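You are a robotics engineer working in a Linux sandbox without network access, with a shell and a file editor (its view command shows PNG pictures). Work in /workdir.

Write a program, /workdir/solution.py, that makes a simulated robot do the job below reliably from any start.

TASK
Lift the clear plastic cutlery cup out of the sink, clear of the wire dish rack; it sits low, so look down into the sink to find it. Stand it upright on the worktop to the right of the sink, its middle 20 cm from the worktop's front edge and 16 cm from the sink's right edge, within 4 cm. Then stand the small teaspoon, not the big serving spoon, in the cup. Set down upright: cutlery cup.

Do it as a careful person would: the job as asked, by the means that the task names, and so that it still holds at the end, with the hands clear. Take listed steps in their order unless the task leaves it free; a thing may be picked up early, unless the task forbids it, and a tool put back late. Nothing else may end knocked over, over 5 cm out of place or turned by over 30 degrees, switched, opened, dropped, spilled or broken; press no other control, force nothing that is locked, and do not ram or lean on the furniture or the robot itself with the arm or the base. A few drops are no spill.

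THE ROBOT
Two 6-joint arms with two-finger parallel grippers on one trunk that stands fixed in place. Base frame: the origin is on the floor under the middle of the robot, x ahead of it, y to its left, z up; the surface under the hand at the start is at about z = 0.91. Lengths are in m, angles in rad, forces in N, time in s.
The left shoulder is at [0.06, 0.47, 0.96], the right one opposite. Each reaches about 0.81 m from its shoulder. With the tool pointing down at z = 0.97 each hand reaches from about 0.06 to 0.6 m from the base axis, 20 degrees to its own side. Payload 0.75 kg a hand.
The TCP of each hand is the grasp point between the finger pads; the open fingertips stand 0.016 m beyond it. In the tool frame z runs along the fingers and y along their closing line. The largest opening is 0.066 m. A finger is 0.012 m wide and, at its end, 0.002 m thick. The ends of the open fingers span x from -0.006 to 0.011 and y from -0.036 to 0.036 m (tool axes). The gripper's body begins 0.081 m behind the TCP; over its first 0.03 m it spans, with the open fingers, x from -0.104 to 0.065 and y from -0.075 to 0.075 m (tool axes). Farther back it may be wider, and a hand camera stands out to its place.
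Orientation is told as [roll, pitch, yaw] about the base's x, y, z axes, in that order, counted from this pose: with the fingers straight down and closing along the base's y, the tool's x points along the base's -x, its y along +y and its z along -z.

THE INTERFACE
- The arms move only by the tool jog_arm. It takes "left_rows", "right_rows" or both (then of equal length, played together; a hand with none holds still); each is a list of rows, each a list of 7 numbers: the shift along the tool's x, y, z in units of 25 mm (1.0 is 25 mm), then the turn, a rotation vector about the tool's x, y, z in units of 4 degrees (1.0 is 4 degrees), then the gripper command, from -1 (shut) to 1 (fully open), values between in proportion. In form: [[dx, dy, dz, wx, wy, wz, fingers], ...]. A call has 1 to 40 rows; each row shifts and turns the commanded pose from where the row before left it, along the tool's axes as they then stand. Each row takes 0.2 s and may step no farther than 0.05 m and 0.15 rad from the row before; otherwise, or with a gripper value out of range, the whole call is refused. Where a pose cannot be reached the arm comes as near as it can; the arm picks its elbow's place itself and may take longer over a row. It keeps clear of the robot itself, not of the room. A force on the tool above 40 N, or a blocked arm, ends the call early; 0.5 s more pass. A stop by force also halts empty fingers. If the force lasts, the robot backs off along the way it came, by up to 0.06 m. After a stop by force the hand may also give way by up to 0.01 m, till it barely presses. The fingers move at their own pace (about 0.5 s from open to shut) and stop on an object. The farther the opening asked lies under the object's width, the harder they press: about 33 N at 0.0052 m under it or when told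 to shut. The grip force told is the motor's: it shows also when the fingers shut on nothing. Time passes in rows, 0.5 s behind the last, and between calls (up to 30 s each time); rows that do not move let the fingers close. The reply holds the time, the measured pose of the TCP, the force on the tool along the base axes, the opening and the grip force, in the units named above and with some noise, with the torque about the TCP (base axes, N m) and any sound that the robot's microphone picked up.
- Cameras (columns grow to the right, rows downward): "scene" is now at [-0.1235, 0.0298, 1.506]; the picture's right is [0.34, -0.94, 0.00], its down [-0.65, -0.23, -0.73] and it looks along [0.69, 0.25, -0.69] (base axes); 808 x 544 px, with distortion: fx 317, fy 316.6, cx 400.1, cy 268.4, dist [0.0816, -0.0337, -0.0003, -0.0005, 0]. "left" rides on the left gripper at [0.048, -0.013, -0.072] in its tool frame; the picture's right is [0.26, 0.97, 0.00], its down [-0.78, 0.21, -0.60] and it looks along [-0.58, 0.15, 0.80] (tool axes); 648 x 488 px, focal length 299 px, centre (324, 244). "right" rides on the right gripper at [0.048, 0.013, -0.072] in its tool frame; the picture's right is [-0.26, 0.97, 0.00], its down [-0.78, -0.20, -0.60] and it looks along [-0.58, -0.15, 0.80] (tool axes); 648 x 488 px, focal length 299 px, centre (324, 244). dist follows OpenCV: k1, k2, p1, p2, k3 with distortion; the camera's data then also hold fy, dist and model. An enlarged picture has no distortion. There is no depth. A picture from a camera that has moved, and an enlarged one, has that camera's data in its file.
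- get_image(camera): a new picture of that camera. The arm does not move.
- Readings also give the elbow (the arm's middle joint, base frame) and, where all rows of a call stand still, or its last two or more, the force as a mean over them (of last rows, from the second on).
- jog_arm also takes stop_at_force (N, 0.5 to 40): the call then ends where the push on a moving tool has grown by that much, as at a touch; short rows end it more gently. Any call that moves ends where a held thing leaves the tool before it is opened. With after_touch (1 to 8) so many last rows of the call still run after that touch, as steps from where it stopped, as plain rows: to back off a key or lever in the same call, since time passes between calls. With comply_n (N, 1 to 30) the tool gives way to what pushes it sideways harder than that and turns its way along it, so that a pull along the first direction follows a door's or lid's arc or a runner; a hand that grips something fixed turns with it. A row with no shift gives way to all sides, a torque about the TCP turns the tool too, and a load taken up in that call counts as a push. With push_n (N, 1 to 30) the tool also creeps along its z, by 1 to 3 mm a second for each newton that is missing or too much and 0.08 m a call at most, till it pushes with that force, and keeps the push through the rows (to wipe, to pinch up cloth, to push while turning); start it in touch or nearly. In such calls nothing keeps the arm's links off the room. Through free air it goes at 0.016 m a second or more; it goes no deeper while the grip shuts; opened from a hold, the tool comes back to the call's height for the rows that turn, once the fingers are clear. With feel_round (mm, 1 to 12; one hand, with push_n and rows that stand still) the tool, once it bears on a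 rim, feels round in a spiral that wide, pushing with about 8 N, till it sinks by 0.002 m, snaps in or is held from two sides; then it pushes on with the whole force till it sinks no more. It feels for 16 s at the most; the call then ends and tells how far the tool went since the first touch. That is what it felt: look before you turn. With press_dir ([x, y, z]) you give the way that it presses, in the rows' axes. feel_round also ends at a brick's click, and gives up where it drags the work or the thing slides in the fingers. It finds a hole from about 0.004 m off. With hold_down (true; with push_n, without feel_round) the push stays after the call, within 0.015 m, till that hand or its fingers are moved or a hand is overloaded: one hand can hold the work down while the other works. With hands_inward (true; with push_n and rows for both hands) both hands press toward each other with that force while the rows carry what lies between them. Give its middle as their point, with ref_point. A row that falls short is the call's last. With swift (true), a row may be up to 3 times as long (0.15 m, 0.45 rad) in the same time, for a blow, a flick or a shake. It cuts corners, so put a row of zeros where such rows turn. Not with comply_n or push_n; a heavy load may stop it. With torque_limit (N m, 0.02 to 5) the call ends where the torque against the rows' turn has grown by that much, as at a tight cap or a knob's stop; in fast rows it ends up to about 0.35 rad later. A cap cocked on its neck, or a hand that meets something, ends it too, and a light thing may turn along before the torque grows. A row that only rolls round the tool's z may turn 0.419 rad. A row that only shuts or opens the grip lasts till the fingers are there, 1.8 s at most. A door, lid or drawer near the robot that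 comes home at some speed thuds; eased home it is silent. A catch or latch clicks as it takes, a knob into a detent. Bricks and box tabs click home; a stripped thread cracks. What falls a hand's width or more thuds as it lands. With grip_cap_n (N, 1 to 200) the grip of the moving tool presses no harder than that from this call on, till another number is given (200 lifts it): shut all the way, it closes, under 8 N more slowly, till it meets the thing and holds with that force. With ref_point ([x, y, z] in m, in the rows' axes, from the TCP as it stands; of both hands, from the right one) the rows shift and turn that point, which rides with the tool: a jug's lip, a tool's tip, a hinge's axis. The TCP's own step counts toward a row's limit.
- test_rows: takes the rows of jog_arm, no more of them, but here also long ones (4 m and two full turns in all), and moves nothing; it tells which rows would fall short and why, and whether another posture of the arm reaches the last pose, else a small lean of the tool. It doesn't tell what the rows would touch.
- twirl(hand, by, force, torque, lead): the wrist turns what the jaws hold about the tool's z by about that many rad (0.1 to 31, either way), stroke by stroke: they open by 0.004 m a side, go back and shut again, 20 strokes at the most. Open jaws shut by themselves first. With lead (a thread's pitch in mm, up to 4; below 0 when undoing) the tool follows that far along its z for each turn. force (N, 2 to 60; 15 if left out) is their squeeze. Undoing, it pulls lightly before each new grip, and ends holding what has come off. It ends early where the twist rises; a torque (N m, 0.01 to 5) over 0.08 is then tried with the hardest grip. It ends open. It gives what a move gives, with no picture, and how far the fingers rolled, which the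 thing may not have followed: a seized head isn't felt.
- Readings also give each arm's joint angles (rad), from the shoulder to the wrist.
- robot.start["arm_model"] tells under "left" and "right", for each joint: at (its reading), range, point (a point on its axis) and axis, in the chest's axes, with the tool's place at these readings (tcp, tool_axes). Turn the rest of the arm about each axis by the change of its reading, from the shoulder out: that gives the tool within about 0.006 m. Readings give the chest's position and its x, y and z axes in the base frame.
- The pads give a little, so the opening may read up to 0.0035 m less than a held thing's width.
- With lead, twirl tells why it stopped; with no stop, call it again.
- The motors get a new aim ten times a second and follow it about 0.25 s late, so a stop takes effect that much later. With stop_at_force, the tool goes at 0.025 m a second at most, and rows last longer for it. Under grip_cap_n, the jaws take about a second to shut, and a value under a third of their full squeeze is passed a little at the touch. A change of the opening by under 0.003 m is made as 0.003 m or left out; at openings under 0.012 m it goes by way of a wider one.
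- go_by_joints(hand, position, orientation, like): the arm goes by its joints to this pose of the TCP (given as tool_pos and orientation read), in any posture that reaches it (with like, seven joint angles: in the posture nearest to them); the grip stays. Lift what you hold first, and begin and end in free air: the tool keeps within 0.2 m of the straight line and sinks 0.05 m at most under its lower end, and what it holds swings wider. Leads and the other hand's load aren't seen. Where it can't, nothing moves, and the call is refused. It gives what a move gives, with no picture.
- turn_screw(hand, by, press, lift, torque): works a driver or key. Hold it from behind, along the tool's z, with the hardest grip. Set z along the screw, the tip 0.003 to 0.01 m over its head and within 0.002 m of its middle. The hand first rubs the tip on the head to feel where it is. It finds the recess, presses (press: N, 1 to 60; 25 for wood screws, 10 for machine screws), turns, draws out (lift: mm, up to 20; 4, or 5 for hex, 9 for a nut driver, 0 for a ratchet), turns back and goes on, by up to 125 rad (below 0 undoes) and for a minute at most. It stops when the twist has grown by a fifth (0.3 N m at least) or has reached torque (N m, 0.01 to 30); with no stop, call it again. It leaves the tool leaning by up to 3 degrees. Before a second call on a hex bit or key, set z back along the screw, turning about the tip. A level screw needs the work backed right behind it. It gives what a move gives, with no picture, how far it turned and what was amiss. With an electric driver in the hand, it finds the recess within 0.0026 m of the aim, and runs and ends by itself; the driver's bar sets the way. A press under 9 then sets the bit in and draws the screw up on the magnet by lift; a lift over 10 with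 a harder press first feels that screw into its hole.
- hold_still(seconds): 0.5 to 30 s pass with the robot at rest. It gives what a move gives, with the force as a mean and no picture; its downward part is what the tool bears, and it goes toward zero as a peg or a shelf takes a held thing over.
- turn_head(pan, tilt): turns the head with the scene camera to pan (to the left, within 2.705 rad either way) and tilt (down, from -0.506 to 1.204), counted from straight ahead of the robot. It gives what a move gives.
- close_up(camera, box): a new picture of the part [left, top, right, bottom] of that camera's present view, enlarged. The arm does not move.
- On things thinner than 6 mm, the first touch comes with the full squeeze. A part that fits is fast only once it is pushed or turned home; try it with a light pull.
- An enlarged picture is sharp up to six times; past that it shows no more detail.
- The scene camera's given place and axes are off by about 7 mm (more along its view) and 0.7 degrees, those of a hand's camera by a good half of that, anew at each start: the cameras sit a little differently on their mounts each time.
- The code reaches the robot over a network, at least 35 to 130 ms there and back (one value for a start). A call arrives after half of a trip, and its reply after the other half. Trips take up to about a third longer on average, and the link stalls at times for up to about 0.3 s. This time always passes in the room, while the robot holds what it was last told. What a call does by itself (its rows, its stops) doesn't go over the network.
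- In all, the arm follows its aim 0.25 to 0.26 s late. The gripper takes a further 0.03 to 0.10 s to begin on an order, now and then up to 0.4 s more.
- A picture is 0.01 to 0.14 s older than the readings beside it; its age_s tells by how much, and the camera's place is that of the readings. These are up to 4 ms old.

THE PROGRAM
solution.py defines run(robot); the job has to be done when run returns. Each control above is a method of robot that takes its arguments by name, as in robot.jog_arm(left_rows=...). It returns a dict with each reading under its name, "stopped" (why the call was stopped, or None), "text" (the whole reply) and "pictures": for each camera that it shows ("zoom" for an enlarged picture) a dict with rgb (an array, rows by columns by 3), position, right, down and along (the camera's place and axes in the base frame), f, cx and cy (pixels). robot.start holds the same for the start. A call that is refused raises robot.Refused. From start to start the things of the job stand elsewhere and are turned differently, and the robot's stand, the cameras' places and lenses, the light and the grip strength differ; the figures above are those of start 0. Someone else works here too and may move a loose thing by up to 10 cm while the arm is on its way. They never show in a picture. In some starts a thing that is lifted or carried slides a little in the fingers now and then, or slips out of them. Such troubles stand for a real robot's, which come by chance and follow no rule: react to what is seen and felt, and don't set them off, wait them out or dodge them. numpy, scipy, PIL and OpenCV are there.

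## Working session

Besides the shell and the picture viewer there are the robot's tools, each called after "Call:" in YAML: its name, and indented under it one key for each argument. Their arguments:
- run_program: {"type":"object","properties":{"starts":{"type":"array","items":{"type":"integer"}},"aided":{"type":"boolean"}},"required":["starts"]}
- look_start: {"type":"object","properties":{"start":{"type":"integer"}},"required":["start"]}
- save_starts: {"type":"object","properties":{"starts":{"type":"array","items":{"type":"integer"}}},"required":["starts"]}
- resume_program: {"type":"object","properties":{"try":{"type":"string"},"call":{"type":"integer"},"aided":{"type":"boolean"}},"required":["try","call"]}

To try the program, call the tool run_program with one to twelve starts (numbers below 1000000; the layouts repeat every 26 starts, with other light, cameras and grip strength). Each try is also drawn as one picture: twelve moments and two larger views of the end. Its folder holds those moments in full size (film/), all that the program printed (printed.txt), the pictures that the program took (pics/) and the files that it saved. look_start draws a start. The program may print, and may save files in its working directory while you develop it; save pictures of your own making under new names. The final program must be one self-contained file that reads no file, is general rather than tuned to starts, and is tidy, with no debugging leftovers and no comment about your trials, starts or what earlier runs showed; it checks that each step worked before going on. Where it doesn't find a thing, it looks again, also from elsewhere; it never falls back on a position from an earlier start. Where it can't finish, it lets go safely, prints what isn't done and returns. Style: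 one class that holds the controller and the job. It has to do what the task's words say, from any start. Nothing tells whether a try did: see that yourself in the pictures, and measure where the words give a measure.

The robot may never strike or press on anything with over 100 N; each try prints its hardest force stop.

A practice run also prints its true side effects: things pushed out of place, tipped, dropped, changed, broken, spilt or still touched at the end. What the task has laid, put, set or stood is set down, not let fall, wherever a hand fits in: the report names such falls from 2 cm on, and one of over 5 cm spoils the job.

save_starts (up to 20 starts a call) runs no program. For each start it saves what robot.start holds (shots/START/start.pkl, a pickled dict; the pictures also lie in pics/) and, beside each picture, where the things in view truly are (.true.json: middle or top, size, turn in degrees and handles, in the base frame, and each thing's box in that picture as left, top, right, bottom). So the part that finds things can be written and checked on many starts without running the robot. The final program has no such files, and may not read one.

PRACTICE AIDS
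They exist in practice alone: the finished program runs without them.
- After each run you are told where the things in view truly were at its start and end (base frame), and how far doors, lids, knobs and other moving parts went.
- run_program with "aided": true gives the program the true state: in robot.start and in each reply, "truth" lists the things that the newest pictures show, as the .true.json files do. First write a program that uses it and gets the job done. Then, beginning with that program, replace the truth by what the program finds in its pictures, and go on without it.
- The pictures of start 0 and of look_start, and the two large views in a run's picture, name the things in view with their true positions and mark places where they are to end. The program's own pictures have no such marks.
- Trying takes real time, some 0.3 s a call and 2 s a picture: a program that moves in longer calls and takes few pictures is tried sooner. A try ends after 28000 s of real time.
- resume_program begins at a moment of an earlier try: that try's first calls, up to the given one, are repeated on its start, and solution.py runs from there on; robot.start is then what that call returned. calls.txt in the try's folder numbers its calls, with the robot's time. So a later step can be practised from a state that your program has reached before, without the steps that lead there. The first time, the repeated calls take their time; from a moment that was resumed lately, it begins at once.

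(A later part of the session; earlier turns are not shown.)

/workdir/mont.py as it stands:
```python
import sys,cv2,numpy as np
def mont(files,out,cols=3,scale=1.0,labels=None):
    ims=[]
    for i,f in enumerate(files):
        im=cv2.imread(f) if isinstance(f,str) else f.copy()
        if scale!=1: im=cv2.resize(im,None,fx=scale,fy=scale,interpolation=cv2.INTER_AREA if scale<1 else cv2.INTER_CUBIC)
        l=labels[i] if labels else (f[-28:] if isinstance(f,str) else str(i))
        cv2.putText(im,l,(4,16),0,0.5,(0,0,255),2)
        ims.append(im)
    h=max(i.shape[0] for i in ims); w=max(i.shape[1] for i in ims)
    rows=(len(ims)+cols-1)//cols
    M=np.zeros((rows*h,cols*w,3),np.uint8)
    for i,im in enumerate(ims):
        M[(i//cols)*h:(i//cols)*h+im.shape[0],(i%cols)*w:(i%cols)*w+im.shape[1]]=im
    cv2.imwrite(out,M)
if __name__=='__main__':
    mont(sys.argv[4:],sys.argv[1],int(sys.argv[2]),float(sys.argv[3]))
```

Call:
run_program:
  starts: [459,460,461,462,463,464,465,466,467,468,469,470]

```text
start 459: the program ran to its end; ended at 223 s after 147 calls; force stops 0; side effects: none; picture: runs/033_start459/film.png
truly, at the start (base frame, m): cutlery cup middle [0.568, 0.262, 0.709], turned -95.0 degrees; teaspoon middle [0.497, -0.291, 0.917], turned 72.0 degrees; dishwasher program dial middle [0.383, -0.165, 0.777], turned to 0.0 degrees (shut 0.0, open 240.0); dishwasher power button middle [0.392, -0.105, 0.771], slid to -0.0 (shut 0.0, open 0.002); green mug middle [0.701, -0.146, 0.955], turned -120.0 degrees
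truly, at the end (base frame, m): cutlery cup middle [0.563, 0.001, 0.964], turned -29.0 degrees; right worktop top [0.68, -0.53, 0.91], turned -90.0 degrees; teaspoon middle [0.567, 0.029, 0.978], turned -130.0 degrees; dishwasher start button middle [0.392, -0.445, 0.771], slid to -0.0 (shut 0.0, open 0.002); serving spoon middle [0.47, -0.858, 0.916], turned -90.0 degrees
truly, parts that move: dishwasher program dial turns from 0 (shut) to 240 (open) degrees: 0 at the start, 0 to 0 on the way, 0 at the end; dishwasher power button slides from 0 (shut) to 2 (open) mm: -0 at the start, -0 to -0 on the way, -0 at the end; dishwasher start button slides from 0 (shut) to 2 (open) mm: -0 at the start, -0 to -0 on the way, -0 at the end; disposer button slides from 0 (shut) to 5 (open) mm: -0 at the start, -0 to -0 on the way, -0 at the end; tap lever turns from 0 (shut) to 30 (open) degrees: -0 at the start, -0 to -0 on the way, -0 at the end; right sink cupboard door turns from 0 (shut) to 108 (open) degrees: 0 at the start, 0 to 0 on the way, 0 at the end
Done: the cutlery cup stands in its place with the teaspoon in it.

start 460: the program ran to its end; ended at 485 s after 294 calls; force stops 0; side effects: none; picture: runs/033_start460/film.png
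truly, at the start (base frame, m): cutlery cup middle [0.568, 0.262, 0.709], turned -95.0 degrees; teaspoon middle [0.55, -0.114, 0.917], turned -171.0 degrees; dishwasher power button middle [0.392, -0.105, 0.771], slid to -0.0 (shut 0.0, open 0.002); dishwasher program dial middle [0.383, -0.165, 0.777], turned to 0.0 degrees (shut 0.0, open 240.0)
truly, at the end (base frame, m): cutlery cup middle [0.551, 0.0, 0.964], turned -19.0 degrees; right worktop top [0.68, -0.53, 0.91], turned -90.0 degrees; teaspoon middle [0.544, 0.03, 0.978], turned -107.0 degrees; dishwasher start button middle [0.392, -0.445, 0.771], slid to -0.0 (shut 0.0, open 0.002); serving spoon middle [0.47, -0.858, 0.916], turned -90.0 degrees
truly, parts that move: dishwasher power button slides from 0 (shut) to 2 (open) mm: -0 at the start, -0 to -0 on the way, -0 at the end; dishwasher program dial turns from 0 (shut) to 240 (open) degrees: 0 at the start, 0 to 0 on the way, 0 at the end; dishwasher start button slides from 0 (shut) to 2 (open) mm: -0 at the start, -0 to -0 on the way, -0 at the end; disposer button slides from 0 (shut) to 5 (open) mm: -0 at the start, -0 to -0 on the way, -0 at the end; right sink cupboard door turns from 0 (shut) to 108 (open) degrees: 0 at the start, 0 to 0 on the way, 0 at the end; tap lever turns from 0 (shut) to 30 (open) degrees: -0 at the start, -0 to -0 on the way, -0 at the end
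Setback: the teaspoon did not come up
Setback: the teaspoon is no longer where it was
Setback: the teaspoon did not get to its place
Done: the cutlery cup stands in its place with the teaspoon in it.

start 461: the program ran to its end; ended at 276 s after 178 calls; force stops 0; side effects: none; picture: runs/033_start461/film.png
truly, at the start (base frame, m): cutlery cup middle [0.468, 0.262, 0.709], turned -95.0 degrees; teaspoon middle [0.357, -0.316, 0.917], turned 175.0 degrees; dishwasher program dial middle [0.283, -0.165, 0.777], turned to 0.0 degrees (shut 0.0, open 240.0); dishwasher power button middle [0.292, -0.105, 0.771], slid to -0.0 (shut 0.0, open 0.002); green mug middle [0.601, -0.146, 0.955], turned -120.0 degrees
truly, at the end (base frame, m): cutlery cup middle [0.448, -0.002, 0.964], turned -98.0 degrees; right worktop top [0.58, -0.53, 0.91], turned -90.0 degrees; teaspoon middle [0.462, 0.031, 0.978], turned -101.0 degrees; dishwasher start button middle [0.292, -0.445, 0.771], slid to -0.0 (shut 0.0, open 0.002); serving spoon middle [0.37, -0.858, 0.916], turned -90.0 degrees; side plate middle [0.65, -0.55, 0.92], turned -90.0 degrees
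truly, parts that move: dishwasher program dial turns from 0 (shut) to 240 (open) degrees: 0 at the start, 0 to 0 on the way, 0 at the end; dishwasher power button slides from 0 (shut) to 2 (open) mm: -0 at the start, -0 to -0 on the way, -0 at the end; dishwasher start button slides from 0 (shut) to 2 (open) mm: -0 at the start, -0 to -0 on the way, -0 at the end; disposer button slides from 0 (shut) to 5 (open) mm: -0 at the start, -0 to -0 on the way, -0 at the end; tap lever turns from 0 (shut) to 30 (open) degrees: -0 at the start, -0 to -0 on the way, -0 at the end; temperature collar turns from 0 (shut) to 90 (open) degrees: -0 at the start, -0 to -0 on the way, -0 at the end; right sink cupboard door turns from 0 (shut) to 108 (open) degrees: 0 at the start, 0 to 0 on the way, 0 at the end
Setback: the fingers missed the teaspoon
Done: the cutlery cup stands in its place with the teaspoon in it.

start 462: the program ran to its end; ended at 242 s after 154 calls; force stops 0; side effects: none; picture: runs/033_start462/film.png
truly, at the start (base frame, m): cutlery cup middle [0.568, 0.262, 0.709], turned -95.0 degrees; teaspoon middle [0.474, -0.157, 0.917], turned 77.0 degrees; dishwasher power button middle [0.392, -0.105, 0.771], slid to -0.0 (shut 0.0, open 0.002); dishwasher program dial middle [0.383, -0.165, 0.777], turned to 0.0 degrees (shut 0.0, open 240.0)
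truly, at the end (base frame, m): cutlery cup middle [0.561, 0.007, 0.964], turned -30.0 degrees; right worktop top [0.68, -0.53, 0.91], turned -90.0 degrees; teaspoon middle [0.572, 0.029, 0.978], turned -127.0 degrees; dishwasher start button middle [0.392, -0.445, 0.771], slid to -0.0 (shut 0.0, open 0.002); serving spoon middle [0.47, -0.858, 0.916], turned -90.0 degrees
truly, parts that move: dishwasher power button slides from 0 (shut) to 2 (open) mm: -0 at the start, -0 to -0 on the way, -0 at the end; dishwasher program dial turns from 0 (shut) to 240 (open) degrees: 0 at the start, 0 to 0 on the way, 0 at the end; dishwasher start button slides from 0 (shut) to 2 (open) mm: -0 at the start, -0 to -0 on the way, -0 at the end; disposer button slides from 0 (shut) to 5 (open) mm: -0 at the start, -0 to -0 on the way, -0 at the end; tap lever turns from 0 (shut) to 30 (open) degrees: -0 at the start, -0 to -0 on the way, -0 at the end; right sink cupboard door turns from 0 (shut) to 108 (open) degrees: 0 at the start, 0 to 0 on the way, 0 at the end
Done: the cutlery cup stands in its place with the teaspoon in it.

start 463: the program ran to its end; ended at 235 s after 157 calls; force stops 0; side effects: none; picture: runs/033_start463/film.png
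truly, at the start (base frame, m): cutlery cup middle [0.518, 0.212, 0.709], turned -95.0 degrees; right worktop top [0.63, -0.58, 0.91], turned -90.0 degrees; teaspoon middle [0.424, -0.339, 0.917], turned 33.0 degrees; dishwasher power button middle [0.342, -0.155, 0.771], slid to -0.0 (shut 0.0, open 0.002); dishwasher program dial middle [0.333, -0.215, 0.777], turned to 0.0 degrees (shut 0.0, open 240.0); green mug middle [0.651, -0.196, 0.955], turned -120.0 degrees
truly, at the end (base frame, m): cutlery cup middle [0.497, -0.049, 0.964], turned -30.0 degrees; right worktop top [0.63, -0.58, 0.91], turned -90.0 degrees; teaspoon middle [0.5, -0.025, 0.977], turned -129.0 degrees; cutlery cup top [0.492, -0.043, 0.914], turned -25.0 degrees; dishwasher start button middle [0.342, -0.495, 0.771], slid to -0.0 (shut 0.0, open 0.002)
truly, parts that move: dishwasher power button slides from 0 (shut) to 2 (open) mm: -0 at the start, -0 to -0 on the way, -0 at the end; dishwasher program dial turns from 0 (shut) to 240 (open) degrees: 0 at the start, 0 to 0 on the way, 0 at the end; dishwasher start button slides from 0 (shut) to 2 (open) mm: -0 at the start, -0 to -0 on the way, -0 at the end; disposer button slides from 0 (shut) to 5 (open) mm: -0 at the start, -0 to -0 on the way, -0 at the end; tap lever turns from 0 (shut) to 30 (open) degrees: -0 at the start, -0 to -0 on the way, -0 at the end; right sink cupboard door turns from 0 (shut) to 108 (open) degrees: 0 at the start, 0 to 0 on the way, 0 at the end
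Done: the cutlery cup stands in its place with the teaspoon in it.

start 464: the program ran to its end; ended at 274 s after 186 calls; force stops 0; side effects: none; picture: runs/033_start464/film.png
truly, at the start (base frame, m): cutlery cup middle [0.568, 0.262, 0.709], turned -95.0 degrees; teaspoon middle [0.537, -0.138, 0.917], turned -15.0 degrees; dishwasher program dial middle [0.383, -0.165, 0.777], turned to 0.0 degrees (shut 0.0, open 240.0); dishwasher power button middle [0.392, -0.105, 0.771], slid to -0.0 (shut 0.0, open 0.002)
truly, at the end (base frame, m): cutlery cup middle [0.546, 0.005, 0.964], turned -109.0 degrees; right worktop top [0.68, -0.53, 0.91], turned -90.0 degrees; teaspoon middle [0.56, 0.03, 0.976], turned -114.0 degrees; cutlery cup top [0.551, 0.011, 0.914], turned -105.0 degrees; dishwasher start button middle [0.392, -0.445, 0.771], slid to -0.0 (shut 0.0, open 0.002)
truly, parts that move: dishwasher program dial turns from 0 (shut) to 240 (open) degrees: 0 at the start, 0 to 0 on the way, 0 at the end; dishwasher power button slides from 0 (shut) to 2 (open) mm: -0 at the start, -0 to -0 on the way, -0 at the end; dishwasher start button slides from 0 (shut) to 2 (open) mm: -0 at the start, -0 to -0 on the way, -0 at the end; disposer button slides from 0 (shut) to 5 (open) mm: -0 at the start, -0 to -0 on the way, -0 at the end; tap lever turns from 0 (shut) to 30 (open) degrees: -0 at the start, -0 to -0 on the way, -0 at the end; right sink cupboard door turns from 0 (shut) to 108 (open) degrees: 0 at the start, 0 to 0 on the way, 0 at the end
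Done: the cutlery cup stands in its place with the teaspoon in it.

start 465: the program ran to its end; ended at 400 s after 252 calls; force stops 0; side effects: none; picture: runs/033_start465/film.png
truly, at the start (base frame, m): cutlery cup middle [0.568, 0.262, 0.709], turned -95.0 degrees; right worktop top [0.68, -0.53, 0.91], turned -90.0 degrees; teaspoon middle [0.521, -0.019, 0.917], turned -151.0 degrees; dishwasher power button middle [0.392, -0.105, 0.771], slid to -0.0 (shut 0.0, open 0.002); dishwasher program dial middle [0.383, -0.165, 0.777], turned to 0.0 degrees (shut 0.0, open 240.0); green mug middle [0.701, -0.146, 0.955], turned -120.0 degrees
truly, at the end (base frame, m): cutlery cup middle [0.558, 0.003, 0.964], turned -29.0 degrees; right worktop top [0.68, -0.53, 0.91], turned -90.0 degrees; teaspoon middle [0.561, 0.028, 0.977], turned -122.0 degrees; dishwasher start button middle [0.392, -0.445, 0.771], slid to -0.0 (shut 0.0, open 0.002); serving spoon middle [0.47, -0.858, 0.916], turned -90.0 degrees
truly, parts that move: dishwasher power button slides from 0 (shut) to 2 (open) mm: -0 at the start, -0 to -0 on the way, -0 at the end; dishwasher program dial turns from 0 (shut) to 240 (open) degrees: 0 at the start, 0 to 0 on the way, 0 at the end; dishwasher start button slides from 0 (shut) to 2 (open) mm: -0 at the start, -0 to -0 on the way, -0 at the end; disposer button slides from 0 (shut) to 5 (open) mm: -0 at the start, -0 to -0 on the way, -0 at the end; tap lever turns from 0 (shut) to 30 (open) degrees: -0 at the start, -0 to -0 on the way, -0 at the end; right sink cupboard door turns from 0 (shut) to 108 (open) degrees: 0 at the start, 0 to 0 on the way, 0 at the end
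Setback: the teaspoon did not get to its place
Setback: the teaspoon did not come up
Done: the cutlery cup stands in its place with the teaspoon in it.

start 466: the program ran to its end; ended at 324 s after 212 calls; force stops 0; side effects: none; picture: runs/033_start466/film.png
truly, at the start (base frame, m): cutlery cup middle [0.468, 0.162, 0.709], turned -95.0 degrees; right worktop top [0.58, -0.63, 0.91], turned -90.0 degrees; teaspoon middle [0.436, -0.286, 0.917], turned -114.0 degrees; dishwasher power button middle [0.292, -0.205, 0.771], slid to -0.0 (shut 0.0, open 0.002); dishwasher program dial middle [0.283, -0.265, 0.777], turned to 0.0 degrees (shut 0.0, open 240.0); green mug middle [0.601, -0.246, 0.955], turned -120.0 degrees
truly, at the end (base frame, m): cutlery cup middle [0.455, -0.099, 0.964], turned -41.0 degrees; right worktop top [0.58, -0.63, 0.91], turned -90.0 degrees; teaspoon middle [0.46, -0.071, 0.978], turned -131.0 degrees; dishwasher start button middle [0.292, -0.545, 0.771], slid to -0.0 (shut 0.0, open 0.002); side plate middle [0.65, -0.65, 0.92], turned -90.0 degrees; cream bowl middle [0.64, -0.41, 0.932], turned -90.0 degrees
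truly, parts that move: dishwasher power button slides from 0 (shut) to 2 (open) mm: -0 at the start, -0 to -0 on the way, -0 at the end; dishwasher program dial turns from 0 (shut) to 240 (open) degrees: 0 at the start, 0 to 0 on the way, 0 at the end; dishwasher start button slides from 0 (shut) to 2 (open) mm: -0 at the start, -0 to -0 on the way, -0 at the end; disposer button slides from 0 (shut) to 5 (open) mm: -0 at the start, -0 to -0 on the way, -0 at the end; tap lever turns from 0 (shut) to 30 (open) degrees: -0 at the start, -0 to -0 on the way, -0 at the end; right sink cupboard door turns from 0 (shut) to 108 (open) degrees: 0 at the start, 0 to 0 on the way, 0 at the end
Setback: the fingers missed the teaspoon
Done: the cutlery cup stands in its place with the teaspoon in it.

start 467: the program ran to its end; ended at 244 s after 152 calls; force stops 0; side effects: none; picture: runs/033_start467/film.png
truly, at the start (base frame, m): cutlery cup middle [0.518, 0.212, 0.709], turned -95.0 degrees; right worktop top [0.63, -0.58, 0.91], turned -90.0 degrees; teaspoon middle [0.377, -0.29, 0.917], turned -107.0 degrees; dishwasher power button middle [0.342, -0.155, 0.771], slid to -0.0 (shut 0.0, open 0.002); dishwasher program dial middle [0.333, -0.215, 0.777], turned to 0.0 degrees (shut 0.0, open 240.0); green mug middle [0.651, -0.196, 0.955], turned -120.0 degrees
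truly, at the end (base frame, m): cutlery cup middle [0.505, -0.04, 0.964], turned -50.0 degrees; right worktop top [0.63, -0.58, 0.91], turned -90.0 degrees; teaspoon middle [0.52, -0.024, 0.976], turned -163.0 degrees; cutlery cup top [0.502, -0.033, 0.914], turned -45.0 degrees; dishwasher start button middle [0.342, -0.495, 0.771], slid to -0.0 (shut 0.0, open 0.002)
truly, parts that move: dishwasher power button slides from 0 (shut) to 2 (open) mm: -0 at the start, -0 to -0 on the way, -0 at the end; dishwasher program dial turns from 0 (shut) to 240 (open) degrees: 0 at the start, 0 to 0 on the way, 0 at the end; dishwasher start button slides from 0 (shut) to 2 (open) mm: -0 at the start, -0 to -0 on the way, -0 at the end; disposer button slides from 0 (shut) to 5 (open) mm: -0 at the start, -0 to -0 on the way, -0 at the end; tap lever turns from 0 (shut) to 30 (open) degrees: -0 at the start, -0 to -0 on the way, -0 at the end; right sink cupboard door turns from 0 (shut) to 108 (open) degrees: 0 at the start, 0 to 0 on the way, 0 at the end
Done: the cutlery cup stands in its place with the teaspoon in it.

start 468: the program ran to its end; ended at 286 s after 184 calls; force stops 0; side effects: none; picture: runs/033_start468/film.png
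truly, at the start (base frame, m): cutlery cup middle [0.468, 0.162, 0.709], turned -95.0 degrees; right worktop top [0.58, -0.63, 0.91], turned -90.0 degrees; teaspoon middle [0.361, -0.143, 0.917], turned -171.0 degrees; dishwasher power button middle [0.292, -0.205, 0.771], slid to -0.0 (shut 0.0, open 0.002); dishwasher program dial middle [0.283, -0.265, 0.777], turned to 0.0 degrees (shut 0.0, open 240.0); green mug middle [0.601, -0.246, 0.955], turned -120.0 degrees
truly, at the end (base frame, m): cutlery cup middle [0.455, -0.099, 0.964], turned -61.0 degrees; right worktop top [0.58, -0.63, 0.91], turned -90.0 degrees; teaspoon middle [0.468, -0.077, 0.977], turned -151.0 degrees; cutlery cup top [0.453, -0.091, 0.914], turned -56.0 degrees; dishwasher start button middle [0.292, -0.545, 0.771], slid to -0.0 (shut 0.0, open 0.002); side plate middle [0.65, -0.65, 0.92], turned -90.0 degrees; cream bowl middle [0.64, -0.41, 0.932], turned -90.0 degrees
truly, parts that move: dishwasher power button slides from 0 (shut) to 2 (open) mm: -0 at the start, -0 to -0 on the way, -0 at the end; dishwasher program dial turns from 0 (shut) to 240 (open) degrees: 0 at the start, 0 to 0 on the way, 0 at the end; dishwasher start button slides from 0 (shut) to 2 (open) mm: -0 at the start, -0 to -0 on the way, -0 at the end; disposer button slides from 0 (shut) to 5 (open) mm: -0 at the start, -0 to -0 on the way, -0 at the end; tap lever turns from 0 (shut) to 30 (open) degrees: -0 at the start, -0 to -0 on the way, -0 at the end; right sink cupboard door turns from 0 (shut) to 108 (open) degrees: 0 at the start, 0 to 0 on the way, 0 at the end
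Done: the cutlery cup stands in its place with the teaspoon in it.

start 469: the program ran to its end; ended at 331 s after 210 calls; force stops 0; side effects: none; picture: runs/033_start469/film.png
truly, at the start (base frame, m): cutlery cup middle [0.468, 0.162, 0.709], turned -95.0 degrees; teaspoon middle [0.547, -0.088, 0.917], turned 108.0 degrees; dishwasher power button middle [0.292, -0.205, 0.771], slid to -0.0 (shut 0.0, open 0.002); dishwasher program dial middle [0.283, -0.265, 0.777], turned to 0.0 degrees (shut 0.0, open 240.0); green mug middle [0.601, -0.246, 0.955], turned -120.0 degrees
truly, at the end (base frame, m): cutlery cup middle [0.459, -0.097, 0.964], turned -40.0 degrees; right worktop top [0.58, -0.63, 0.91], turned -90.0 degrees; teaspoon middle [0.46, -0.068, 0.977], turned -130.0 degrees; cutlery cup top [0.455, -0.091, 0.914], turned -35.0 degrees; dishwasher start button middle [0.292, -0.545, 0.771], slid to -0.0 (shut 0.0, open 0.002); side plate middle [0.65, -0.65, 0.92], turned -90.0 degrees; cream bowl middle [0.64, -0.41, 0.932], turned -90.0 degrees
truly, parts that move: dishwasher power button slides from 0 (shut) to 2 (open) mm: -0 at the start, -0 to -0 on the way, -0 at the end; dishwasher program dial turns from 0 (shut) to 240 (open) degrees: 0 at the start, 0 to 0 on the way, 0 at the end; dishwasher start button slides from 0 (shut) to 2 (open) mm: -0 at the start, -0 to -0 on the way, -0 at the end; disposer button slides from 0 (shut) to 5 (open) mm: -0 at the start, -0 to -0 on the way, -0 at the end; tap lever turns from 0 (shut) to 30 (open) degrees: -0 at the start, -0 to -0 on the way, -0 at the end; right sink cupboard door turns from 0 (shut) to 108 (open) degrees: 0 at the start, 0 to 0 on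 the way, 0 at the end
Done: the cutlery cup stands in its place with the teaspoon in it.

start 470: the program ran to its end; ended at 320 s after 195 calls; force stops 0; side effects: none; picture: runs/033_start470/film.png
truly, at the start (base frame, m): cutlery cup middle [0.518, 0.112, 0.709], turned -95.0 degrees; right worktop top [0.63, -0.68, 0.91], turned -90.0 degrees; teaspoon middle [0.558, -0.156, 0.917], turned -29.0 degrees; dishwasher power button middle [0.342, -0.255, 0.771], slid to -0.0 (shut 0.0, open 0.002); dishwasher program dial middle [0.333, -0.315, 0.777], turned to 0.0 degrees (shut 0.0, open 240.0)
truly, at the end (base frame, m): cutlery cup middle [0.496, -0.128, 0.964], turned 129.0 degrees; right worktop top [0.63, -0.68, 0.91], turned -90.0 degrees; teaspoon middle [0.517, -0.123, 0.976], turned -142.0 degrees; cutlery cup top [0.499, -0.136, 0.914], turned 134.0 degrees; dishwasher start button middle [0.342, -0.595, 0.771], slid to -0.0 (shut 0.0, open 0.002)
truly, parts that move: dishwasher power button slides from 0 (shut) to 2 (open) mm: -0 at the start, -0 to -0 on the way, -0 at the end; dishwasher program dial turns from 0 (shut) to 240 (open) degrees: 0 at the start, 0 to 0 on the way, 0 at the end; dishwasher start button slides from 0 (shut) to 2 (open) mm: -0 at the start, -0 to -0 on the way, -0 at the end; disposer button slides from 0 (shut) to 5 (open) mm: -0 at the start, -0 to -0 on the way, -0 at the end; right sink cupboard door turns from 0 (shut) to 108 (open) degrees: 0 at the start, 0 to 0 on the way, 0 at the end; tap lever turns from 0 (shut) to 30 (open) degrees: -0 at the start, -0 to -0 on the way, -0 at the end
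Setback: the cutlery cup is no longer where it was
Done: the cutlery cup stands in its place with the teaspoon in it.
```

Call:
run_program:
  starts: [471,472,473,474,475,476,477,478,479,480,481,482]

```text
start 471: the program ran to its end; ended at 221 s after 146 calls; force stops 0; side effects: none; picture: runs/034_start471/film.png
truly, at the start (base frame, m): cutlery cup middle [0.468, 0.362, 0.709], turned -95.0 degrees; right worktop top [0.58, -0.43, 0.91], turned -90.0 degrees; teaspoon middle [0.316, 0.057, 0.917], turned 109.0 degrees; cutlery cup top [0.471, 0.369, 0.66], turned -90.0 degrees; dishwasher start button middle [0.292, -0.345, 0.771], slid to -0.0 (shut 0.0, open 0.002); serving spoon middle [0.37, -0.758, 0.916], turned -90.0 degrees; side plate middle [0.65, -0.45, 0.92], turned -90.0 degrees
truly, at the end (base frame, m): cutlery cup middle [0.449, 0.101, 0.964], turned -80.0 degrees; right worktop top [0.58, -0.43, 0.91], turned -90.0 degrees; teaspoon middle [0.451, 0.093, 0.977], turned 99.0 degrees; cutlery cup top [0.45, 0.109, 0.914], turned -76.0 degrees; serving spoon middle [0.37, -0.758, 0.916], turned -90.0 degrees; dishwasher start button middle [0.292, -0.345, 0.771], slid to -0.0 (shut 0.0, open 0.002); side plate middle [0.65, -0.45, 0.92], turned -90.0 degrees
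truly, parts that move: dishwasher start button slides from 0 (shut) to 2 (open) mm: -0 at the start, -0 to -0 on the way, -0 at the end; dishwasher program dial turns from 0 (shut) to 240 (open) degrees: 0 at the start, 0 to 0 on the way, 0 at the end; dishwasher power button slides from 0 (shut) to 2 (open) mm: -0 at the start, -0 to -0 on the way, -0 at the end; disposer button slides from 0 (shut) to 5 (open) mm: -0 at the start, -0 to -0 on the way, -0 at the end; tap lever turns from 0 (shut) to 30 (open) degrees: -0 at the start, -0 to -0 on the way, -0 at the end; temperature collar turns from 0 (shut) to 90 (open) degrees: -0 at the start, -0 to -0 on the way, -0 at the end; right sink cupboard door turns from 0 (shut) to 108 (open) degrees: 0 at the start, 0 to 0 on the way, 0 at the end
Done: the cutlery cup stands in its place with the teaspoon in it.

start 472: the program ran to its end; ended at 278 s after 180 calls; force stops 0; side effects: none; picture: runs/034_start472/film.png
truly, at the start (base frame, m): cutlery cup middle [0.468, 0.162, 0.709], turned -95.0 degrees; right worktop top [0.58, -0.63, 0.91], turned -90.0 degrees; teaspoon middle [0.381, -0.114, 0.917], turned -146.0 degrees; dishwasher power button middle [0.292, -0.205, 0.771], slid to -0.0 (shut 0.0, open 0.002); dishwasher program dial middle [0.283, -0.265, 0.777], turned to 0.0 degrees (shut 0.0, open 240.0); green mug middle [0.601, -0.246, 0.955], turned -120.0 degrees
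truly, at the end (base frame, m): cutlery cup middle [0.459, -0.09, 0.964], turned -10.0 degrees; right worktop top [0.58, -0.63, 0.91], turned -90.0 degrees; teaspoon middle [0.453, -0.065, 0.978], turned -101.0 degrees; dishwasher start button middle [0.292, -0.545, 0.771], slid to -0.0 (shut 0.0, open 0.002); side plate middle [0.65, -0.65, 0.92], turned -90.0 degrees; cream bowl middle [0.64, -0.41, 0.932], turned -90.0 degrees
truly, parts that move: dishwasher power button slides from 0 (shut) to 2 (open) mm: -0 at the start, -0 to -0 on the way, -0 at the end; dishwasher program dial turns from 0 (shut) to 240 (open) degrees: 0 at the start, 0 to 0 on the way, 0 at the end; dishwasher start button slides from 0 (shut) to 2 (open) mm: -0 at the start, -0 to -0 on the way, -0 at the end; disposer button slides from 0 (shut) to 5 (open) mm: -0 at the start, -0 to -0 on the way, -0 at the end; tap lever turns from 0 (shut) to 30 (open) degrees: -0 at the start, -0 to -0 on the way, -0 at the end; temperature collar turns from 0 (shut) to 90 (open) degrees: -0 at the start, -0 to -0 on the way, -0 at the end; right sink cupboard door turns from 0 (shut) to 108 (open) degrees: 0 at the start, 0 to 0 on the way, 0 at the end
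Done: the cutlery cup stands in its place with the teaspoon in it.

start 473: the program ran to its end; ended at 242 s after 154 calls; force stops 0; side effects: none; picture: runs/034_start473/film.png
truly, at the start (base frame, m): cutlery cup middle [0.468, 0.262, 0.709], turned -95.0 degrees; right worktop top [0.58, -0.53, 0.91], turned -90.0 degrees; teaspoon middle [0.334, -0.06, 0.917], turned -38.0 degrees; cutlery cup top [0.471, 0.269, 0.66], turned -90.0 degrees; dishwasher start button middle [0.292, -0.445, 0.771], slid to -0.0 (shut 0.0, open 0.002); side plate middle [0.65, -0.55, 0.92], turned -90.0 degrees; cream bowl middle [0.64, -0.31, 0.932], turned -90.0 degrees
truly, at the end (base frame, m): cutlery cup middle [0.444, 0.002, 0.964], turned -90.0 degrees; right worktop top [0.58, -0.53, 0.91], turned -90.0 degrees; teaspoon middle [0.443, -0.008, 0.977], turned 97.0 degrees; dishwasher start button middle [0.292, -0.445, 0.771], slid to -0.0 (shut 0.0, open 0.002); serving spoon middle [0.37, -0.858, 0.916], turned -90.0 degrees; side plate middle [0.65, -0.55, 0.92], turned -90.0 degrees
truly, parts that move: dishwasher start button slides from 0 (shut) to 2 (open) mm: -0 at the start, -0 to -0 on the way, -0 at the end; dishwasher program dial turns from 0 (shut) to 240 (open) degrees: 0 at the start, 0 to 0 on the way, 0 at the end; dishwasher power button slides from 0 (shut) to 2 (open) mm: -0 at the start, -0 to -0 on the way, -0 at the end; disposer button slides from 0 (shut) to 5 (open) mm: -0 at the start, -0 to -0 on the way, -0 at the end; tap lever turns from 0 (shut) to 30 (open) degrees: -0 at the start, -0 to -0 on the way, -0 at the end; right sink cupboard door turns from 0 (shut) to 108 (open) degrees: 0 at the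 start, 0 to 0 on the way, 0 at the end
Setback: the cutlery cup is no longer where it was
Done: the cutlery cup stands in its place with the teaspoon in it.

start 474: the program ran to its end; ended at 367 s after 231 calls; force stops 0; side effects: none; picture: runs/034_start474/film.png
truly, at the start (base frame, m): cutlery cup middle [0.468, 0.062, 0.709], turned -95.0 degrees; right worktop top [0.58, -0.73, 0.91], turned -90.0 degrees; teaspoon middle [0.447, -0.249, 0.917], turned 154.0 degrees; dishwasher power button middle [0.292, -0.305, 0.771], slid to -0.0 (shut 0.0, open 0.002); dishwasher program dial middle [0.283, -0.365, 0.777], turned to 0.0 degrees (shut 0.0, open 240.0); green mug middle [0.601, -0.346, 0.955], turned -120.0 degrees
truly, at the end (base frame, m): cutlery cup middle [0.454, -0.173, 0.964], turned 90.0 degrees; right worktop top [0.58, -0.73, 0.91], turned -90.0 degrees; teaspoon middle [0.442, -0.158, 0.979], turned -103.0 degrees; cutlery cup top [0.451, -0.18, 0.914], turned 94.0 degrees; dishwasher start button middle [0.292, -0.645, 0.771], slid to -0.0 (shut 0.0, open 0.002); cream bowl middle [0.64, -0.51, 0.932], turned -90.0 degrees; dishwasher program dial middle [0.283, -0.365, 0.777], turned to 0.0 degrees (shut 0.0, open 240.0); green mug middle [0.601, -0.346, 0.955], turned -120.0 degrees
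truly, parts that move: dishwasher power button slides from 0 (shut) to 2 (open) mm: -0 at the start, -0 to -0 on the way, -0 at the end; dishwasher program dial turns from 0 (shut) to 240 (open) degrees: 0 at the start, 0 to 0 on the way, 0 at the end; dishwasher start button slides from 0 (shut) to 2 (open) mm: -0 at the start, -0 to -0 on the way, -0 at the end; disposer button slides from 0 (shut) to 5 (open) mm: -0 at the start, -0 to -0 on the way, -0 at the end; right sink cupboard door turns from 0 (shut) to 108 (open) degrees: 0 at the start, 0 to 0 on the way, 0 at the end; tap lever turns from 0 (shut) to 30 (open) degrees: -0 at the start, -0 to -0 on the way, -0 at the end
Setback: the teaspoon is no longer where it was
Setback: the teaspoon did not get to its place
Done: the cutlery cup stands in its place with the teaspoon in it.

start 475: the program ran to its end; ended at 275 s after 179 calls; force stops 0; side effects: none; picture: runs/034_start475/film.png
truly, at the start (base frame, m): cutlery cup middle [0.568, 0.262, 0.709], turned -95.0 degrees; right worktop top [0.68, -0.53, 0.91], turned -90.0 degrees; teaspoon middle [0.527, -0.232, 0.917], turned -122.0 degrees; dishwasher power button middle [0.392, -0.105, 0.771], slid to -0.0 (shut 0.0, open 0.002); dishwasher program dial middle [0.383, -0.165, 0.777], turned to 0.0 degrees (shut 0.0, open 240.0)
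truly, at the end (base frame, m): cutlery cup middle [0.56, 0.004, 0.964], turned -21.0 degrees; right worktop top [0.68, -0.53, 0.91], turned -90.0 degrees; teaspoon middle [0.557, 0.031, 0.978], turned -117.0 degrees; dishwasher start button middle [0.392, -0.445, 0.771], slid to -0.0 (shut 0.0, open 0.002); serving spoon middle [0.47, -0.858, 0.916], turned -90.0 degrees
truly, parts that move: dishwasher power button slides from 0 (shut) to 2 (open) mm: -0 at the start, -0 to -0 on the way, -0 at the end; dishwasher program dial turns from 0 (shut) to 240 (open) degrees: 0 at the start, 0 to 0 on the way, 0 at the end; dishwasher start button slides from 0 (shut) to 2 (open) mm: -0 at the start, -0 to -0 on the way, -0 at the end; disposer button slides from 0 (shut) to 5 (open) mm: -0 at the start, -0 to -0 on the way, -0 at the end; tap lever turns from 0 (shut) to 30 (open) degrees: -0 at the start, -0 to -0 on the way, -0 at the end; right sink cupboard door turns from 0 (shut) to 108 (open) degrees: 0 at the start, 0 to 0 on the way, 0 at the end
Done: the cutlery cup stands in its place with the teaspoon in it.

start 476: the program ran to its end; ended at 259 s after 151 calls; force stops 0; side effects: none; picture: runs/034_start476/film.png
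truly, at the start (base frame, m): cutlery cup middle [0.468, 0.162, 0.709], turned -95.0 degrees; teaspoon middle [0.345, -0.297, 0.917], turned 69.0 degrees; dishwasher power button middle [0.292, -0.205, 0.771], slid to -0.0 (shut 0.0, open 0.002); dishwasher program dial middle [0.283, -0.265, 0.777], turned to 0.0 degrees (shut 0.0, open 240.0); green mug middle [0.601, -0.246, 0.955], turned -120.0 degrees
truly, at the end (base frame, m): cutlery cup middle [0.469, -0.093, 0.964], turned -10.0 degrees; right worktop top [0.58, -0.63, 0.91], turned -90.0 degrees; teaspoon middle [0.458, -0.067, 0.978], turned -104.0 degrees; cutlery cup top [0.462, -0.09, 0.914], turned -6.0 degrees; dishwasher start button middle [0.292, -0.545, 0.771], slid to -0.0 (shut 0.0, open 0.002); side plate middle [0.65, -0.65, 0.92], turned -90.0 degrees; cream bowl middle [0.64, -0.41, 0.932], turned -90.0 degrees
truly, parts that move: dishwasher power button slides from 0 (shut) to 2 (open) mm: -0 at the start, -0 to -0 on the way, -0 at the end; dishwasher program dial turns from 0 (shut) to 240 (open) degrees: 0 at the start, 0 to 0 on the way, 0 at the end; dishwasher start button slides from 0 (shut) to 2 (open) mm: -0 at the start, -0 to -0 on the way, -0 at the end; disposer button slides from 0 (shut) to 5 (open) mm: -0 at the start, -0 to -0 on the way, -0 at the end; tap lever turns from 0 (shut) to 30 (open) degrees: -0 at the start, -0 to -0 on the way, -0 at the end; right sink cupboard door turns from 0 (shut) to 108 (open) degrees: 0 at the start, 0 to 0 on the way, 0 at the end
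Setback: the cutlery cup is no longer where it was
Done: the cutlery cup stands in its place with the teaspoon in it.

start 477: the program ran to its end; ended at 222 s after 142 calls; force stops 0; side effects: none; picture: runs/034_start477/film.png
truly, at the start (base frame, m): cutlery cup middle [0.518, 0.312, 0.709], turned -95.0 degrees; right worktop top [0.63, -0.48, 0.91], turned -90.0 degrees; teaspoon middle [0.468, -0.115, 0.917], turned -68.0 degrees; dishwasher power button middle [0.342, -0.055, 0.771], slid to -0.0 (shut 0.0, open 0.002); dishwasher program dial middle [0.333, -0.115, 0.777], turned to 0.0 degrees (shut 0.0, open 240.0); green mug middle [0.651, -0.096, 0.955], turned -120.0 degrees
truly, at the end (base frame, m): cutlery cup middle [0.512, 0.057, 0.964], turned -12.0 degrees; right worktop top [0.63, -0.48, 0.91], turned -90.0 degrees; teaspoon middle [0.5, 0.038, 0.976], turned 99.0 degrees; serving spoon middle [0.42, -0.808, 0.916], turned -90.0 degrees; dishwasher start button middle [0.342, -0.395, 0.771], slid to -0.0 (shut 0.0, open 0.002)
truly, parts that move: dishwasher power button slides from 0 (shut) to 2 (open) mm: -0 at the start, -0 to -0 on the way, -0 at the end; dishwasher program dial turns from 0 (shut) to 240 (open) degrees: 0 at the start, 0 to 0 on the way, 0 at the end; dishwasher start button slides from 0 (shut) to 2 (open) mm: -0 at the start, -0 to -0 on the way, -0 at the end; disposer button slides from 0 (shut) to 5 (open) mm: -0 at the start, -0 to -0 on the way, -0 at the end; tap lever turns from 0 (shut) to 30 (open) degrees: -0 at the start, -0 to -0 on the way, -0 at the end; temperature collar turns from 0 (shut) to 90 (open) degrees: -0 at the start, -0 to -0 on the way, -0 at the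 end; right sink cupboard door turns from 0 (shut) to 108 (open) degrees: 0 at the start, 0 to 0 on the way, 0 at the end
Done: the cutlery cup stands in its place with the teaspoon in it.

start 478: the program ran to its end; ended at 329 s after 213 calls; force stops 0; side effects: none; picture: runs/034_start478/film.png
truly, at the start (base frame, m): cutlery cup middle [0.568, 0.362, 0.709], turned -95.0 degrees; right worktop top [0.68, -0.43, 0.91], turned -90.0 degrees; teaspoon middle [0.512, -0.11, 0.917], turned 15.0 degrees; dishwasher power button middle [0.392, -0.005, 0.771], slid to -0.0 (shut 0.0, open 0.002); dishwasher start button middle [0.392, -0.345, 0.771], slid to -0.0 (shut 0.0, open 0.002); serving spoon middle [0.47, -0.758, 0.916], turned -90.0 degrees
truly, at the end (base frame, m): cutlery cup middle [0.548, 0.103, 0.964], turned -30.0 degrees; right worktop top [0.68, -0.43, 0.91], turned -90.0 degrees; teaspoon middle [0.568, 0.119, 0.975], turned -165.0 degrees; serving spoon middle [0.47, -0.758, 0.916], turned -90.0 degrees
truly, parts that move: dishwasher power button slides from 0 (shut) to 2 (open) mm: -0 at the start, -0 to -0 on the way, -0 at the end; dishwasher start button slides from 0 (shut) to 2 (open) mm: -0 at the start, -0 to -0 on the way, -0 at the end; dishwasher program dial turns from 0 (shut) to 240 (open) degrees: 0 at the start, 0 to 0 on the way, 0 at the end; disposer button slides from 0 (shut) to 5 (open) mm: -0 at the start, -0 to -0 on the way, -0 at the end; tap lever turns from 0 (shut) to 30 (open) degrees: -0 at the start, -0 to -0 on the way, -0 at the end; right sink cupboard door turns from 0 (shut) to 108 (open) degrees: 0 at the start, 0 to 0 on the way, 0 at the end
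Setback: the teaspoon is no longer where it was
Setback: the teaspoon did not get to its place
Setback: the teaspoon did not come up
Done: the cutlery cup stands in its place with the teaspoon in it.

start 479: the program ran to its end; ended at 176 s after 101 calls; force stops 0; side effects: none; picture: runs/034_start479/film.png
truly, at the start (base frame, m): cutlery cup middle [0.468, 0.262, 0.709], turned -95.0 degrees; right worktop top [0.58, -0.53, 0.91], turned -90.0 degrees; teaspoon middle [0.417, -0.237, 0.917], turned -6.0 degrees; cutlery cup top [0.471, 0.269, 0.66], turned -90.0 degrees; dishwasher power button middle [0.292, -0.105, 0.771], slid to -0.0 (shut 0.0, open 0.002); dishwasher program dial middle [0.283, -0.165, 0.777], turned to 0.0 degrees (shut 0.0, open 240.0); green mug middle [0.601, -0.146, 0.955], turned -120.0 degrees
truly, at the end (base frame, m): cutlery cup middle [0.459, 0.006, 0.964], turned -14.0 degrees; right worktop top [0.58, -0.53, 0.91], turned -90.0 degrees; teaspoon middle [0.453, 0.034, 0.978], turned -107.0 degrees; cutlery cup top [0.453, 0.01, 0.914], turned -9.0 degrees; dishwasher start button middle [0.292, -0.445, 0.771], slid to -0.0 (shut 0.0, open 0.002); serving spoon middle [0.37, -0.858, 0.916], turned -90.0 degrees; side plate middle [0.65, -0.55, 0.92], turned -90.0 degrees
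truly, parts that move: dishwasher power button slides from 0 (shut) to 2 (open) mm: -0 at the start, -0 to -0 on the way, -0 at the end; dishwasher program dial turns from 0 (shut) to 240 (open) degrees: 0 at the start, 0 to 0 on the way, 0 at the end; dishwasher start button slides from 0 (shut) to 2 (open) mm: -0 at the start, -0 to -0 on the way, -0 at the end; disposer button slides from 0 (shut) to 5 (open) mm: -0 at the start, -0 to -0 on the way, -0 at the end; tap lever turns from 0 (shut) to 30 (open) degrees: -0 at the start, -0 to -0 on the way, -0 at the end; temperature collar turns from 0 (shut) to 90 (open) degrees: -0 at the start, -0 to -0 on the way, -0 at the end; right sink cupboard door turns from 0 (shut) to 108 (open) degrees: 0 at the start, 0 to 0 on the way, 0 at the end
Done: the cutlery cup stands in its place with the teaspoon in it.

start 480: the program ran to its end; ended at 297 s after 187 calls; force stops 0; side effects: none; picture: runs/034_start480/film.png
truly, at the start (base frame, m): cutlery cup middle [0.468, 0.162, 0.709], turned -95.0 degrees; right worktop top [0.58, -0.63, 0.91], turned -90.0 degrees; teaspoon middle [0.451, -0.317, 0.917], turned -143.0 degrees; dishwasher power button middle [0.292, -0.205, 0.771], slid to -0.0 (shut 0.0, open 0.002); dishwasher program dial middle [0.283, -0.265, 0.777], turned to 0.0 degrees (shut 0.0, open 240.0); green mug middle [0.601, -0.246, 0.955], turned -120.0 degrees
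truly, at the end (base frame, m): cutlery cup middle [0.46, -0.097, 0.964], turned -40.0 degrees; right worktop top [0.58, -0.63, 0.91], turned -90.0 degrees; teaspoon middle [0.467, -0.069, 0.978], turned -138.0 degrees; dishwasher start button middle [0.292, -0.545, 0.771], slid to -0.0 (shut 0.0, open 0.002); side plate middle [0.65, -0.65, 0.92], turned -90.0 degrees; cream bowl middle [0.64, -0.41, 0.932], turned -90.0 degrees
truly, parts that move: dishwasher power button slides from 0 (shut) to 2 (open) mm: -0 at the start, -0 to -0 on the way, -0 at the end; dishwasher program dial turns from 0 (shut) to 240 (open) degrees: 0 at the start, 0 to 0 on the way, 0 at the end; dishwasher start button slides from 0 (shut) to 2 (open) mm: -0 at the start, -0 to -0 on the way, -0 at the end; disposer button slides from 0 (shut) to 5 (open) mm: -0 at the start, -0 to -0 on the way, -0 at the end; tap lever turns from 0 (shut) to 30 (open) degrees: -0 at the start, -0 to -0 on the way, -0 at the end; right sink cupboard door turns from 0 (shut) to 108 (open) degrees: 0 at the start, 0 to 0 on the way, 0 at the end
Done: the cutlery cup stands in its place with the teaspoon in it.

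start 481: the program ran to its end; ended at 324 s after 210 calls; force stops 0; side effects: none; picture: runs/034_start481/film.png
truly, at the start (base frame, m): cutlery cup middle [0.468, 0.162, 0.709], turned -95.0 degrees; right worktop top [0.58, -0.63, 0.91], turned -90.0 degrees; teaspoon middle [0.435, -0.175, 0.917], turned -65.0 degrees; dishwasher power button middle [0.292, -0.205, 0.771], slid to -0.0 (shut 0.0, open 0.002); dishwasher program dial middle [0.283, -0.265, 0.777], turned to 0.0 degrees (shut 0.0, open 240.0); green mug middle [0.601, -0.246, 0.955], turned -120.0 degrees
truly, at the end (base frame, m): cutlery cup middle [0.463, -0.097, 0.964], turned -41.0 degrees; right worktop top [0.58, -0.63, 0.91], turned -90.0 degrees; teaspoon middle [0.473, -0.072, 0.978], turned -129.0 degrees; dishwasher start button middle [0.292, -0.545, 0.771], slid to -0.0 (shut 0.0, open 0.002); side plate middle [0.65, -0.65, 0.92], turned -90.0 degrees; cream bowl middle [0.64, -0.41, 0.932], turned -90.0 degrees
truly, parts that move: dishwasher power button slides from 0 (shut) to 2 (open) mm: -0 at the start, -0 to -0 on the way, -0 at the end; dishwasher program dial turns from 0 (shut) to 240 (open) degrees: 0 at the start, 0 to 0 on the way, 0 at the end; dishwasher start button slides from 0 (shut) to 2 (open) mm: -0 at the start, -0 to -0 on the way, -0 at the end; disposer button slides from 0 (shut) to 5 (open) mm: -0 at the start, -0 to -0 on the way, -0 at the end; tap lever turns from 0 (shut) to 30 (open) degrees: -0 at the start, -0 to -0 on the way, -0 at the end; temperature collar turns from 0 (shut) to 90 (open) degrees: -0 at the start, -0 to -0 on the way, -0 at the end; right sink cupboard door turns from 0 (shut) to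 108 (open) degrees: 0 at the start, 0 to 0 on the way, 0 at the end
Setback: the fingers missed the teaspoon
Done: the cutlery cup stands in its place with the teaspoon in it.

start 482: the program ran to its end; ended at 171 s after 110 calls; force stops 0; side effects: none; picture: runs/034_start482/film.png
truly, at the start (base frame, m): cutlery cup middle [0.468, 0.362, 0.709], turned -95.0 degrees; right worktop top [0.58, -0.43, 0.91], turned -90.0 degrees; teaspoon middle [0.3, -0.143, 0.917], turned 63.0 degrees; dishwasher start button middle [0.292, -0.345, 0.771], slid to -0.0 (shut 0.0, open 0.002); serving spoon middle [0.37, -0.758, 0.916], turned -90.0 degrees; side plate middle [0.65, -0.45, 0.92], turned -90.0 degrees; dishwasher power button middle [0.292, -0.005, 0.771], slid to -0.0 (shut 0.0, open 0.002)
truly, at the end (base frame, m): cutlery cup middle [0.444, 0.101, 0.964], turned -77.0 degrees; right worktop top [0.58, -0.43, 0.91], turned -90.0 degrees; teaspoon middle [0.44, 0.131, 0.976], turned -82.0 degrees; cutlery cup top [0.444, 0.109, 0.914], turned -73.0 degrees; serving spoon middle [0.37, -0.758, 0.916], turned -90.0 degrees; dishwasher start button middle [0.292, -0.345, 0.771], slid to -0.0 (shut 0.0, open 0.002)
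truly, parts that move: dishwasher start button slides from 0 (shut) to 2 (open) mm: -0 at the start, -0 to -0 on the way, -0 at the end; dishwasher power button slides from 0 (shut) to 2 (open) mm: -0 at the start, -0 to -0 on the way, -0 at the end; dishwasher program dial turns from 0 (shut) to 240 (open) degrees: 0 at the start, 0 to 0 on the way, 0 at the end; disposer button slides from 0 (shut) to 5 (open) mm: -0 at the start, -0 to -0 on the way, -0 at the end; tap lever turns from 0 (shut) to 30 (open) degrees: -0 at the start, -0 to -0 on the way, -0 at the end; temperature collar turns from 0 (shut) to 90 (open) degrees: -0 at the start, -0 to -0 on the way, -0 at the end; tap spout turns from 0 (shut) to 60 (open) degrees: 0 at the start, 0 to 0 on the way, 0 at the end; right sink cupboard door turns from 0 (shut) to 108 (open) degrees: 0 at the start, 0 to 0 on the way, 0 at the end
Done: the cutlery cup stands in its place with the teaspoon in it.
```

Call:
run_program:
  starts: [483,484]

```text
start 483: the program ran to its end; ended at 267 s after 179 calls; force stops 0; side effects: none; picture: runs/035_start483/film.png
truly, at the start (base frame, m): cutlery cup middle [0.518, 0.212, 0.709], turned -95.0 degrees; right worktop top [0.63, -0.58, 0.91], turned -90.0 degrees; teaspoon middle [0.508, -0.123, 0.917], turned 105.0 degrees; dishwasher power button middle [0.342, -0.155, 0.771], slid to -0.0 (shut 0.0, open 0.002); dishwasher program dial middle [0.333, -0.215, 0.777], turned to 0.0 degrees (shut 0.0, open 240.0); green mug middle [0.651, -0.196, 0.955], turned -120.0 degrees
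truly, at the end (base frame, m): cutlery cup middle [0.497, -0.048, 0.964], turned -30.0 degrees; right worktop top [0.63, -0.58, 0.91], turned -90.0 degrees; teaspoon middle [0.495, -0.019, 0.977], turned -128.0 degrees; cutlery cup top [0.492, -0.042, 0.914], turned -26.0 degrees; dishwasher start button middle [0.342, -0.495, 0.771], slid to -0.0 (shut 0.0, open 0.002)
truly, parts that move: dishwasher power button slides from 0 (shut) to 2 (open) mm: -0 at the start, -0 to -0 on the way, -0 at the end; dishwasher program dial turns from 0 (shut) to 240 (open) degrees: 0 at the start, 0 to 0 on the way, 0 at the end; dishwasher start button slides from 0 (shut) to 2 (open) mm: -0 at the start, -0 to -0 on the way, -0 at the end; disposer button slides from 0 (shut) to 5 (open) mm: -0 at the start, -0 to -0 on the way, -0 at the end; tap lever turns from 0 (shut) to 30 (open) degrees: -0 at the start, -0 to -0 on the way, -0 at the end; right sink cupboard door turns from 0 (shut) to 108 (open) degrees: 0 at the start, 0 to 0 on the way, 0 at the end
Done: the cutlery cup stands in its place with the teaspoon in it.

start 484: the program ran to its end; ended at 238 s after 152 calls; force stops 0; side effects: none; picture: runs/035_start484/film.png
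truly, at the start (base frame, m): cutlery cup middle [0.468, 0.212, 0.709], turned -95.0 degrees; teaspoon middle [0.35, -0.157, 0.917], turned 81.0 degrees; dishwasher power button middle [0.292, -0.155, 0.771], slid to -0.0 (shut 0.0, open 0.002); dishwasher program dial middle [0.283, -0.215, 0.777], turned to 0.0 degrees (shut 0.0, open 240.0); green mug middle [0.601, -0.196, 0.955], turned -120.0 degrees
truly, at the end (base frame, m): cutlery cup middle [0.459, -0.043, 0.964], turned -30.0 degrees; right worktop top [0.58, -0.58, 0.91], turned -90.0 degrees; teaspoon middle [0.46, -0.016, 0.977], turned -123.0 degrees; cutlery cup top [0.454, -0.037, 0.914], turned -26.0 degrees; dishwasher start button middle [0.292, -0.495, 0.771], slid to -0.0 (shut 0.0, open 0.002); side plate middle [0.65, -0.6, 0.92], turned -90.0 degrees
truly, parts that move: dishwasher power button slides from 0 (shut) to 2 (open) mm: -0 at the start, -0 to -0 on the way, -0 at the end; dishwasher program dial turns from 0 (shut) to 240 (open) degrees: 0 at the start, 0 to 0 on the way, 0 at the end; dishwasher start button slides from 0 (shut) to 2 (open) mm: -0 at the start, -0 to -0 on the way, -0 at the end; disposer button slides from 0 (shut) to 5 (open) mm: -0 at the start, -0 to -0 on the way, -0 at the end; tap lever turns from 0 (shut) to 30 (open) degrees: -0 at the start, -0 to -0 on the way, -0 at the end; temperature collar turns from 0 (shut) to 90 (open) degrees: -0 at the start, -0 to -0 on the way, -0 at the end; right sink cupboard door turns from 0 (shut) to 108 (open) degrees: 0 at the start, 0 to 0 on the way, 0 at the end
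Setback: the cutlery cup is no longer where it was
Done: the cutlery cup stands in its place with the teaspoon in it.
```

```bash
cd /workdir; cmp solution.py old/final5.py && echo same; cat runs/03[345]_start*/printed.txt | sort | uniq -c; grep -l Setback runs/03[345]_start*/printed.txt | wc -l; grep -l "did not come up\|did not get to its place" runs/03[345]_start*/printed.txt; ls runs/033_start460; grep -h -i "left the tool" runs/033_start460/calls.txt runs/033_start465/calls.txt runs/034_start474/calls.txt runs/034_start478/calls.txt | head; python - <<'E'
import glob,cv2
from mont import mont
ims=[];L=[]
for d in sorted(glob.glob('runs/03[345]_start*'),key=lambda d:d[-3:]):
    f=sorted([f for f in glob.glob(d+'/pics/*.png')],key=lambda f:int(f.split('/')[-1].split('_')[0]))[-1]
    im=cv2.imread(f);h,w=im.shape[:2];ims.append(cv2.resize(im[:,w//2-h//2:w//2+h//2],(230,230),interpolation=cv2.INTER_AREA));L.append(d[-3:])
mont(ims,'v.png',7,1,L)
E
```

```text
same
     26 Done: the cutlery cup stands in its place with the teaspoon in it.
      4 Setback: the cutlery cup is no longer where it was
      3 Setback: the fingers missed the teaspoon
      3 Setback: the teaspoon did not come up
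      4 Setback: the teaspoon did not get to its place
      3 Setback: the teaspoon is no longer where it was
11
runs/033_start460/printed.txt
runs/033_start465/printed.txt
runs/034_start474/printed.txt
runs/034_start478/printed.txt
calls.txt
film
film.png
pics
printed.txt
solution.py
```

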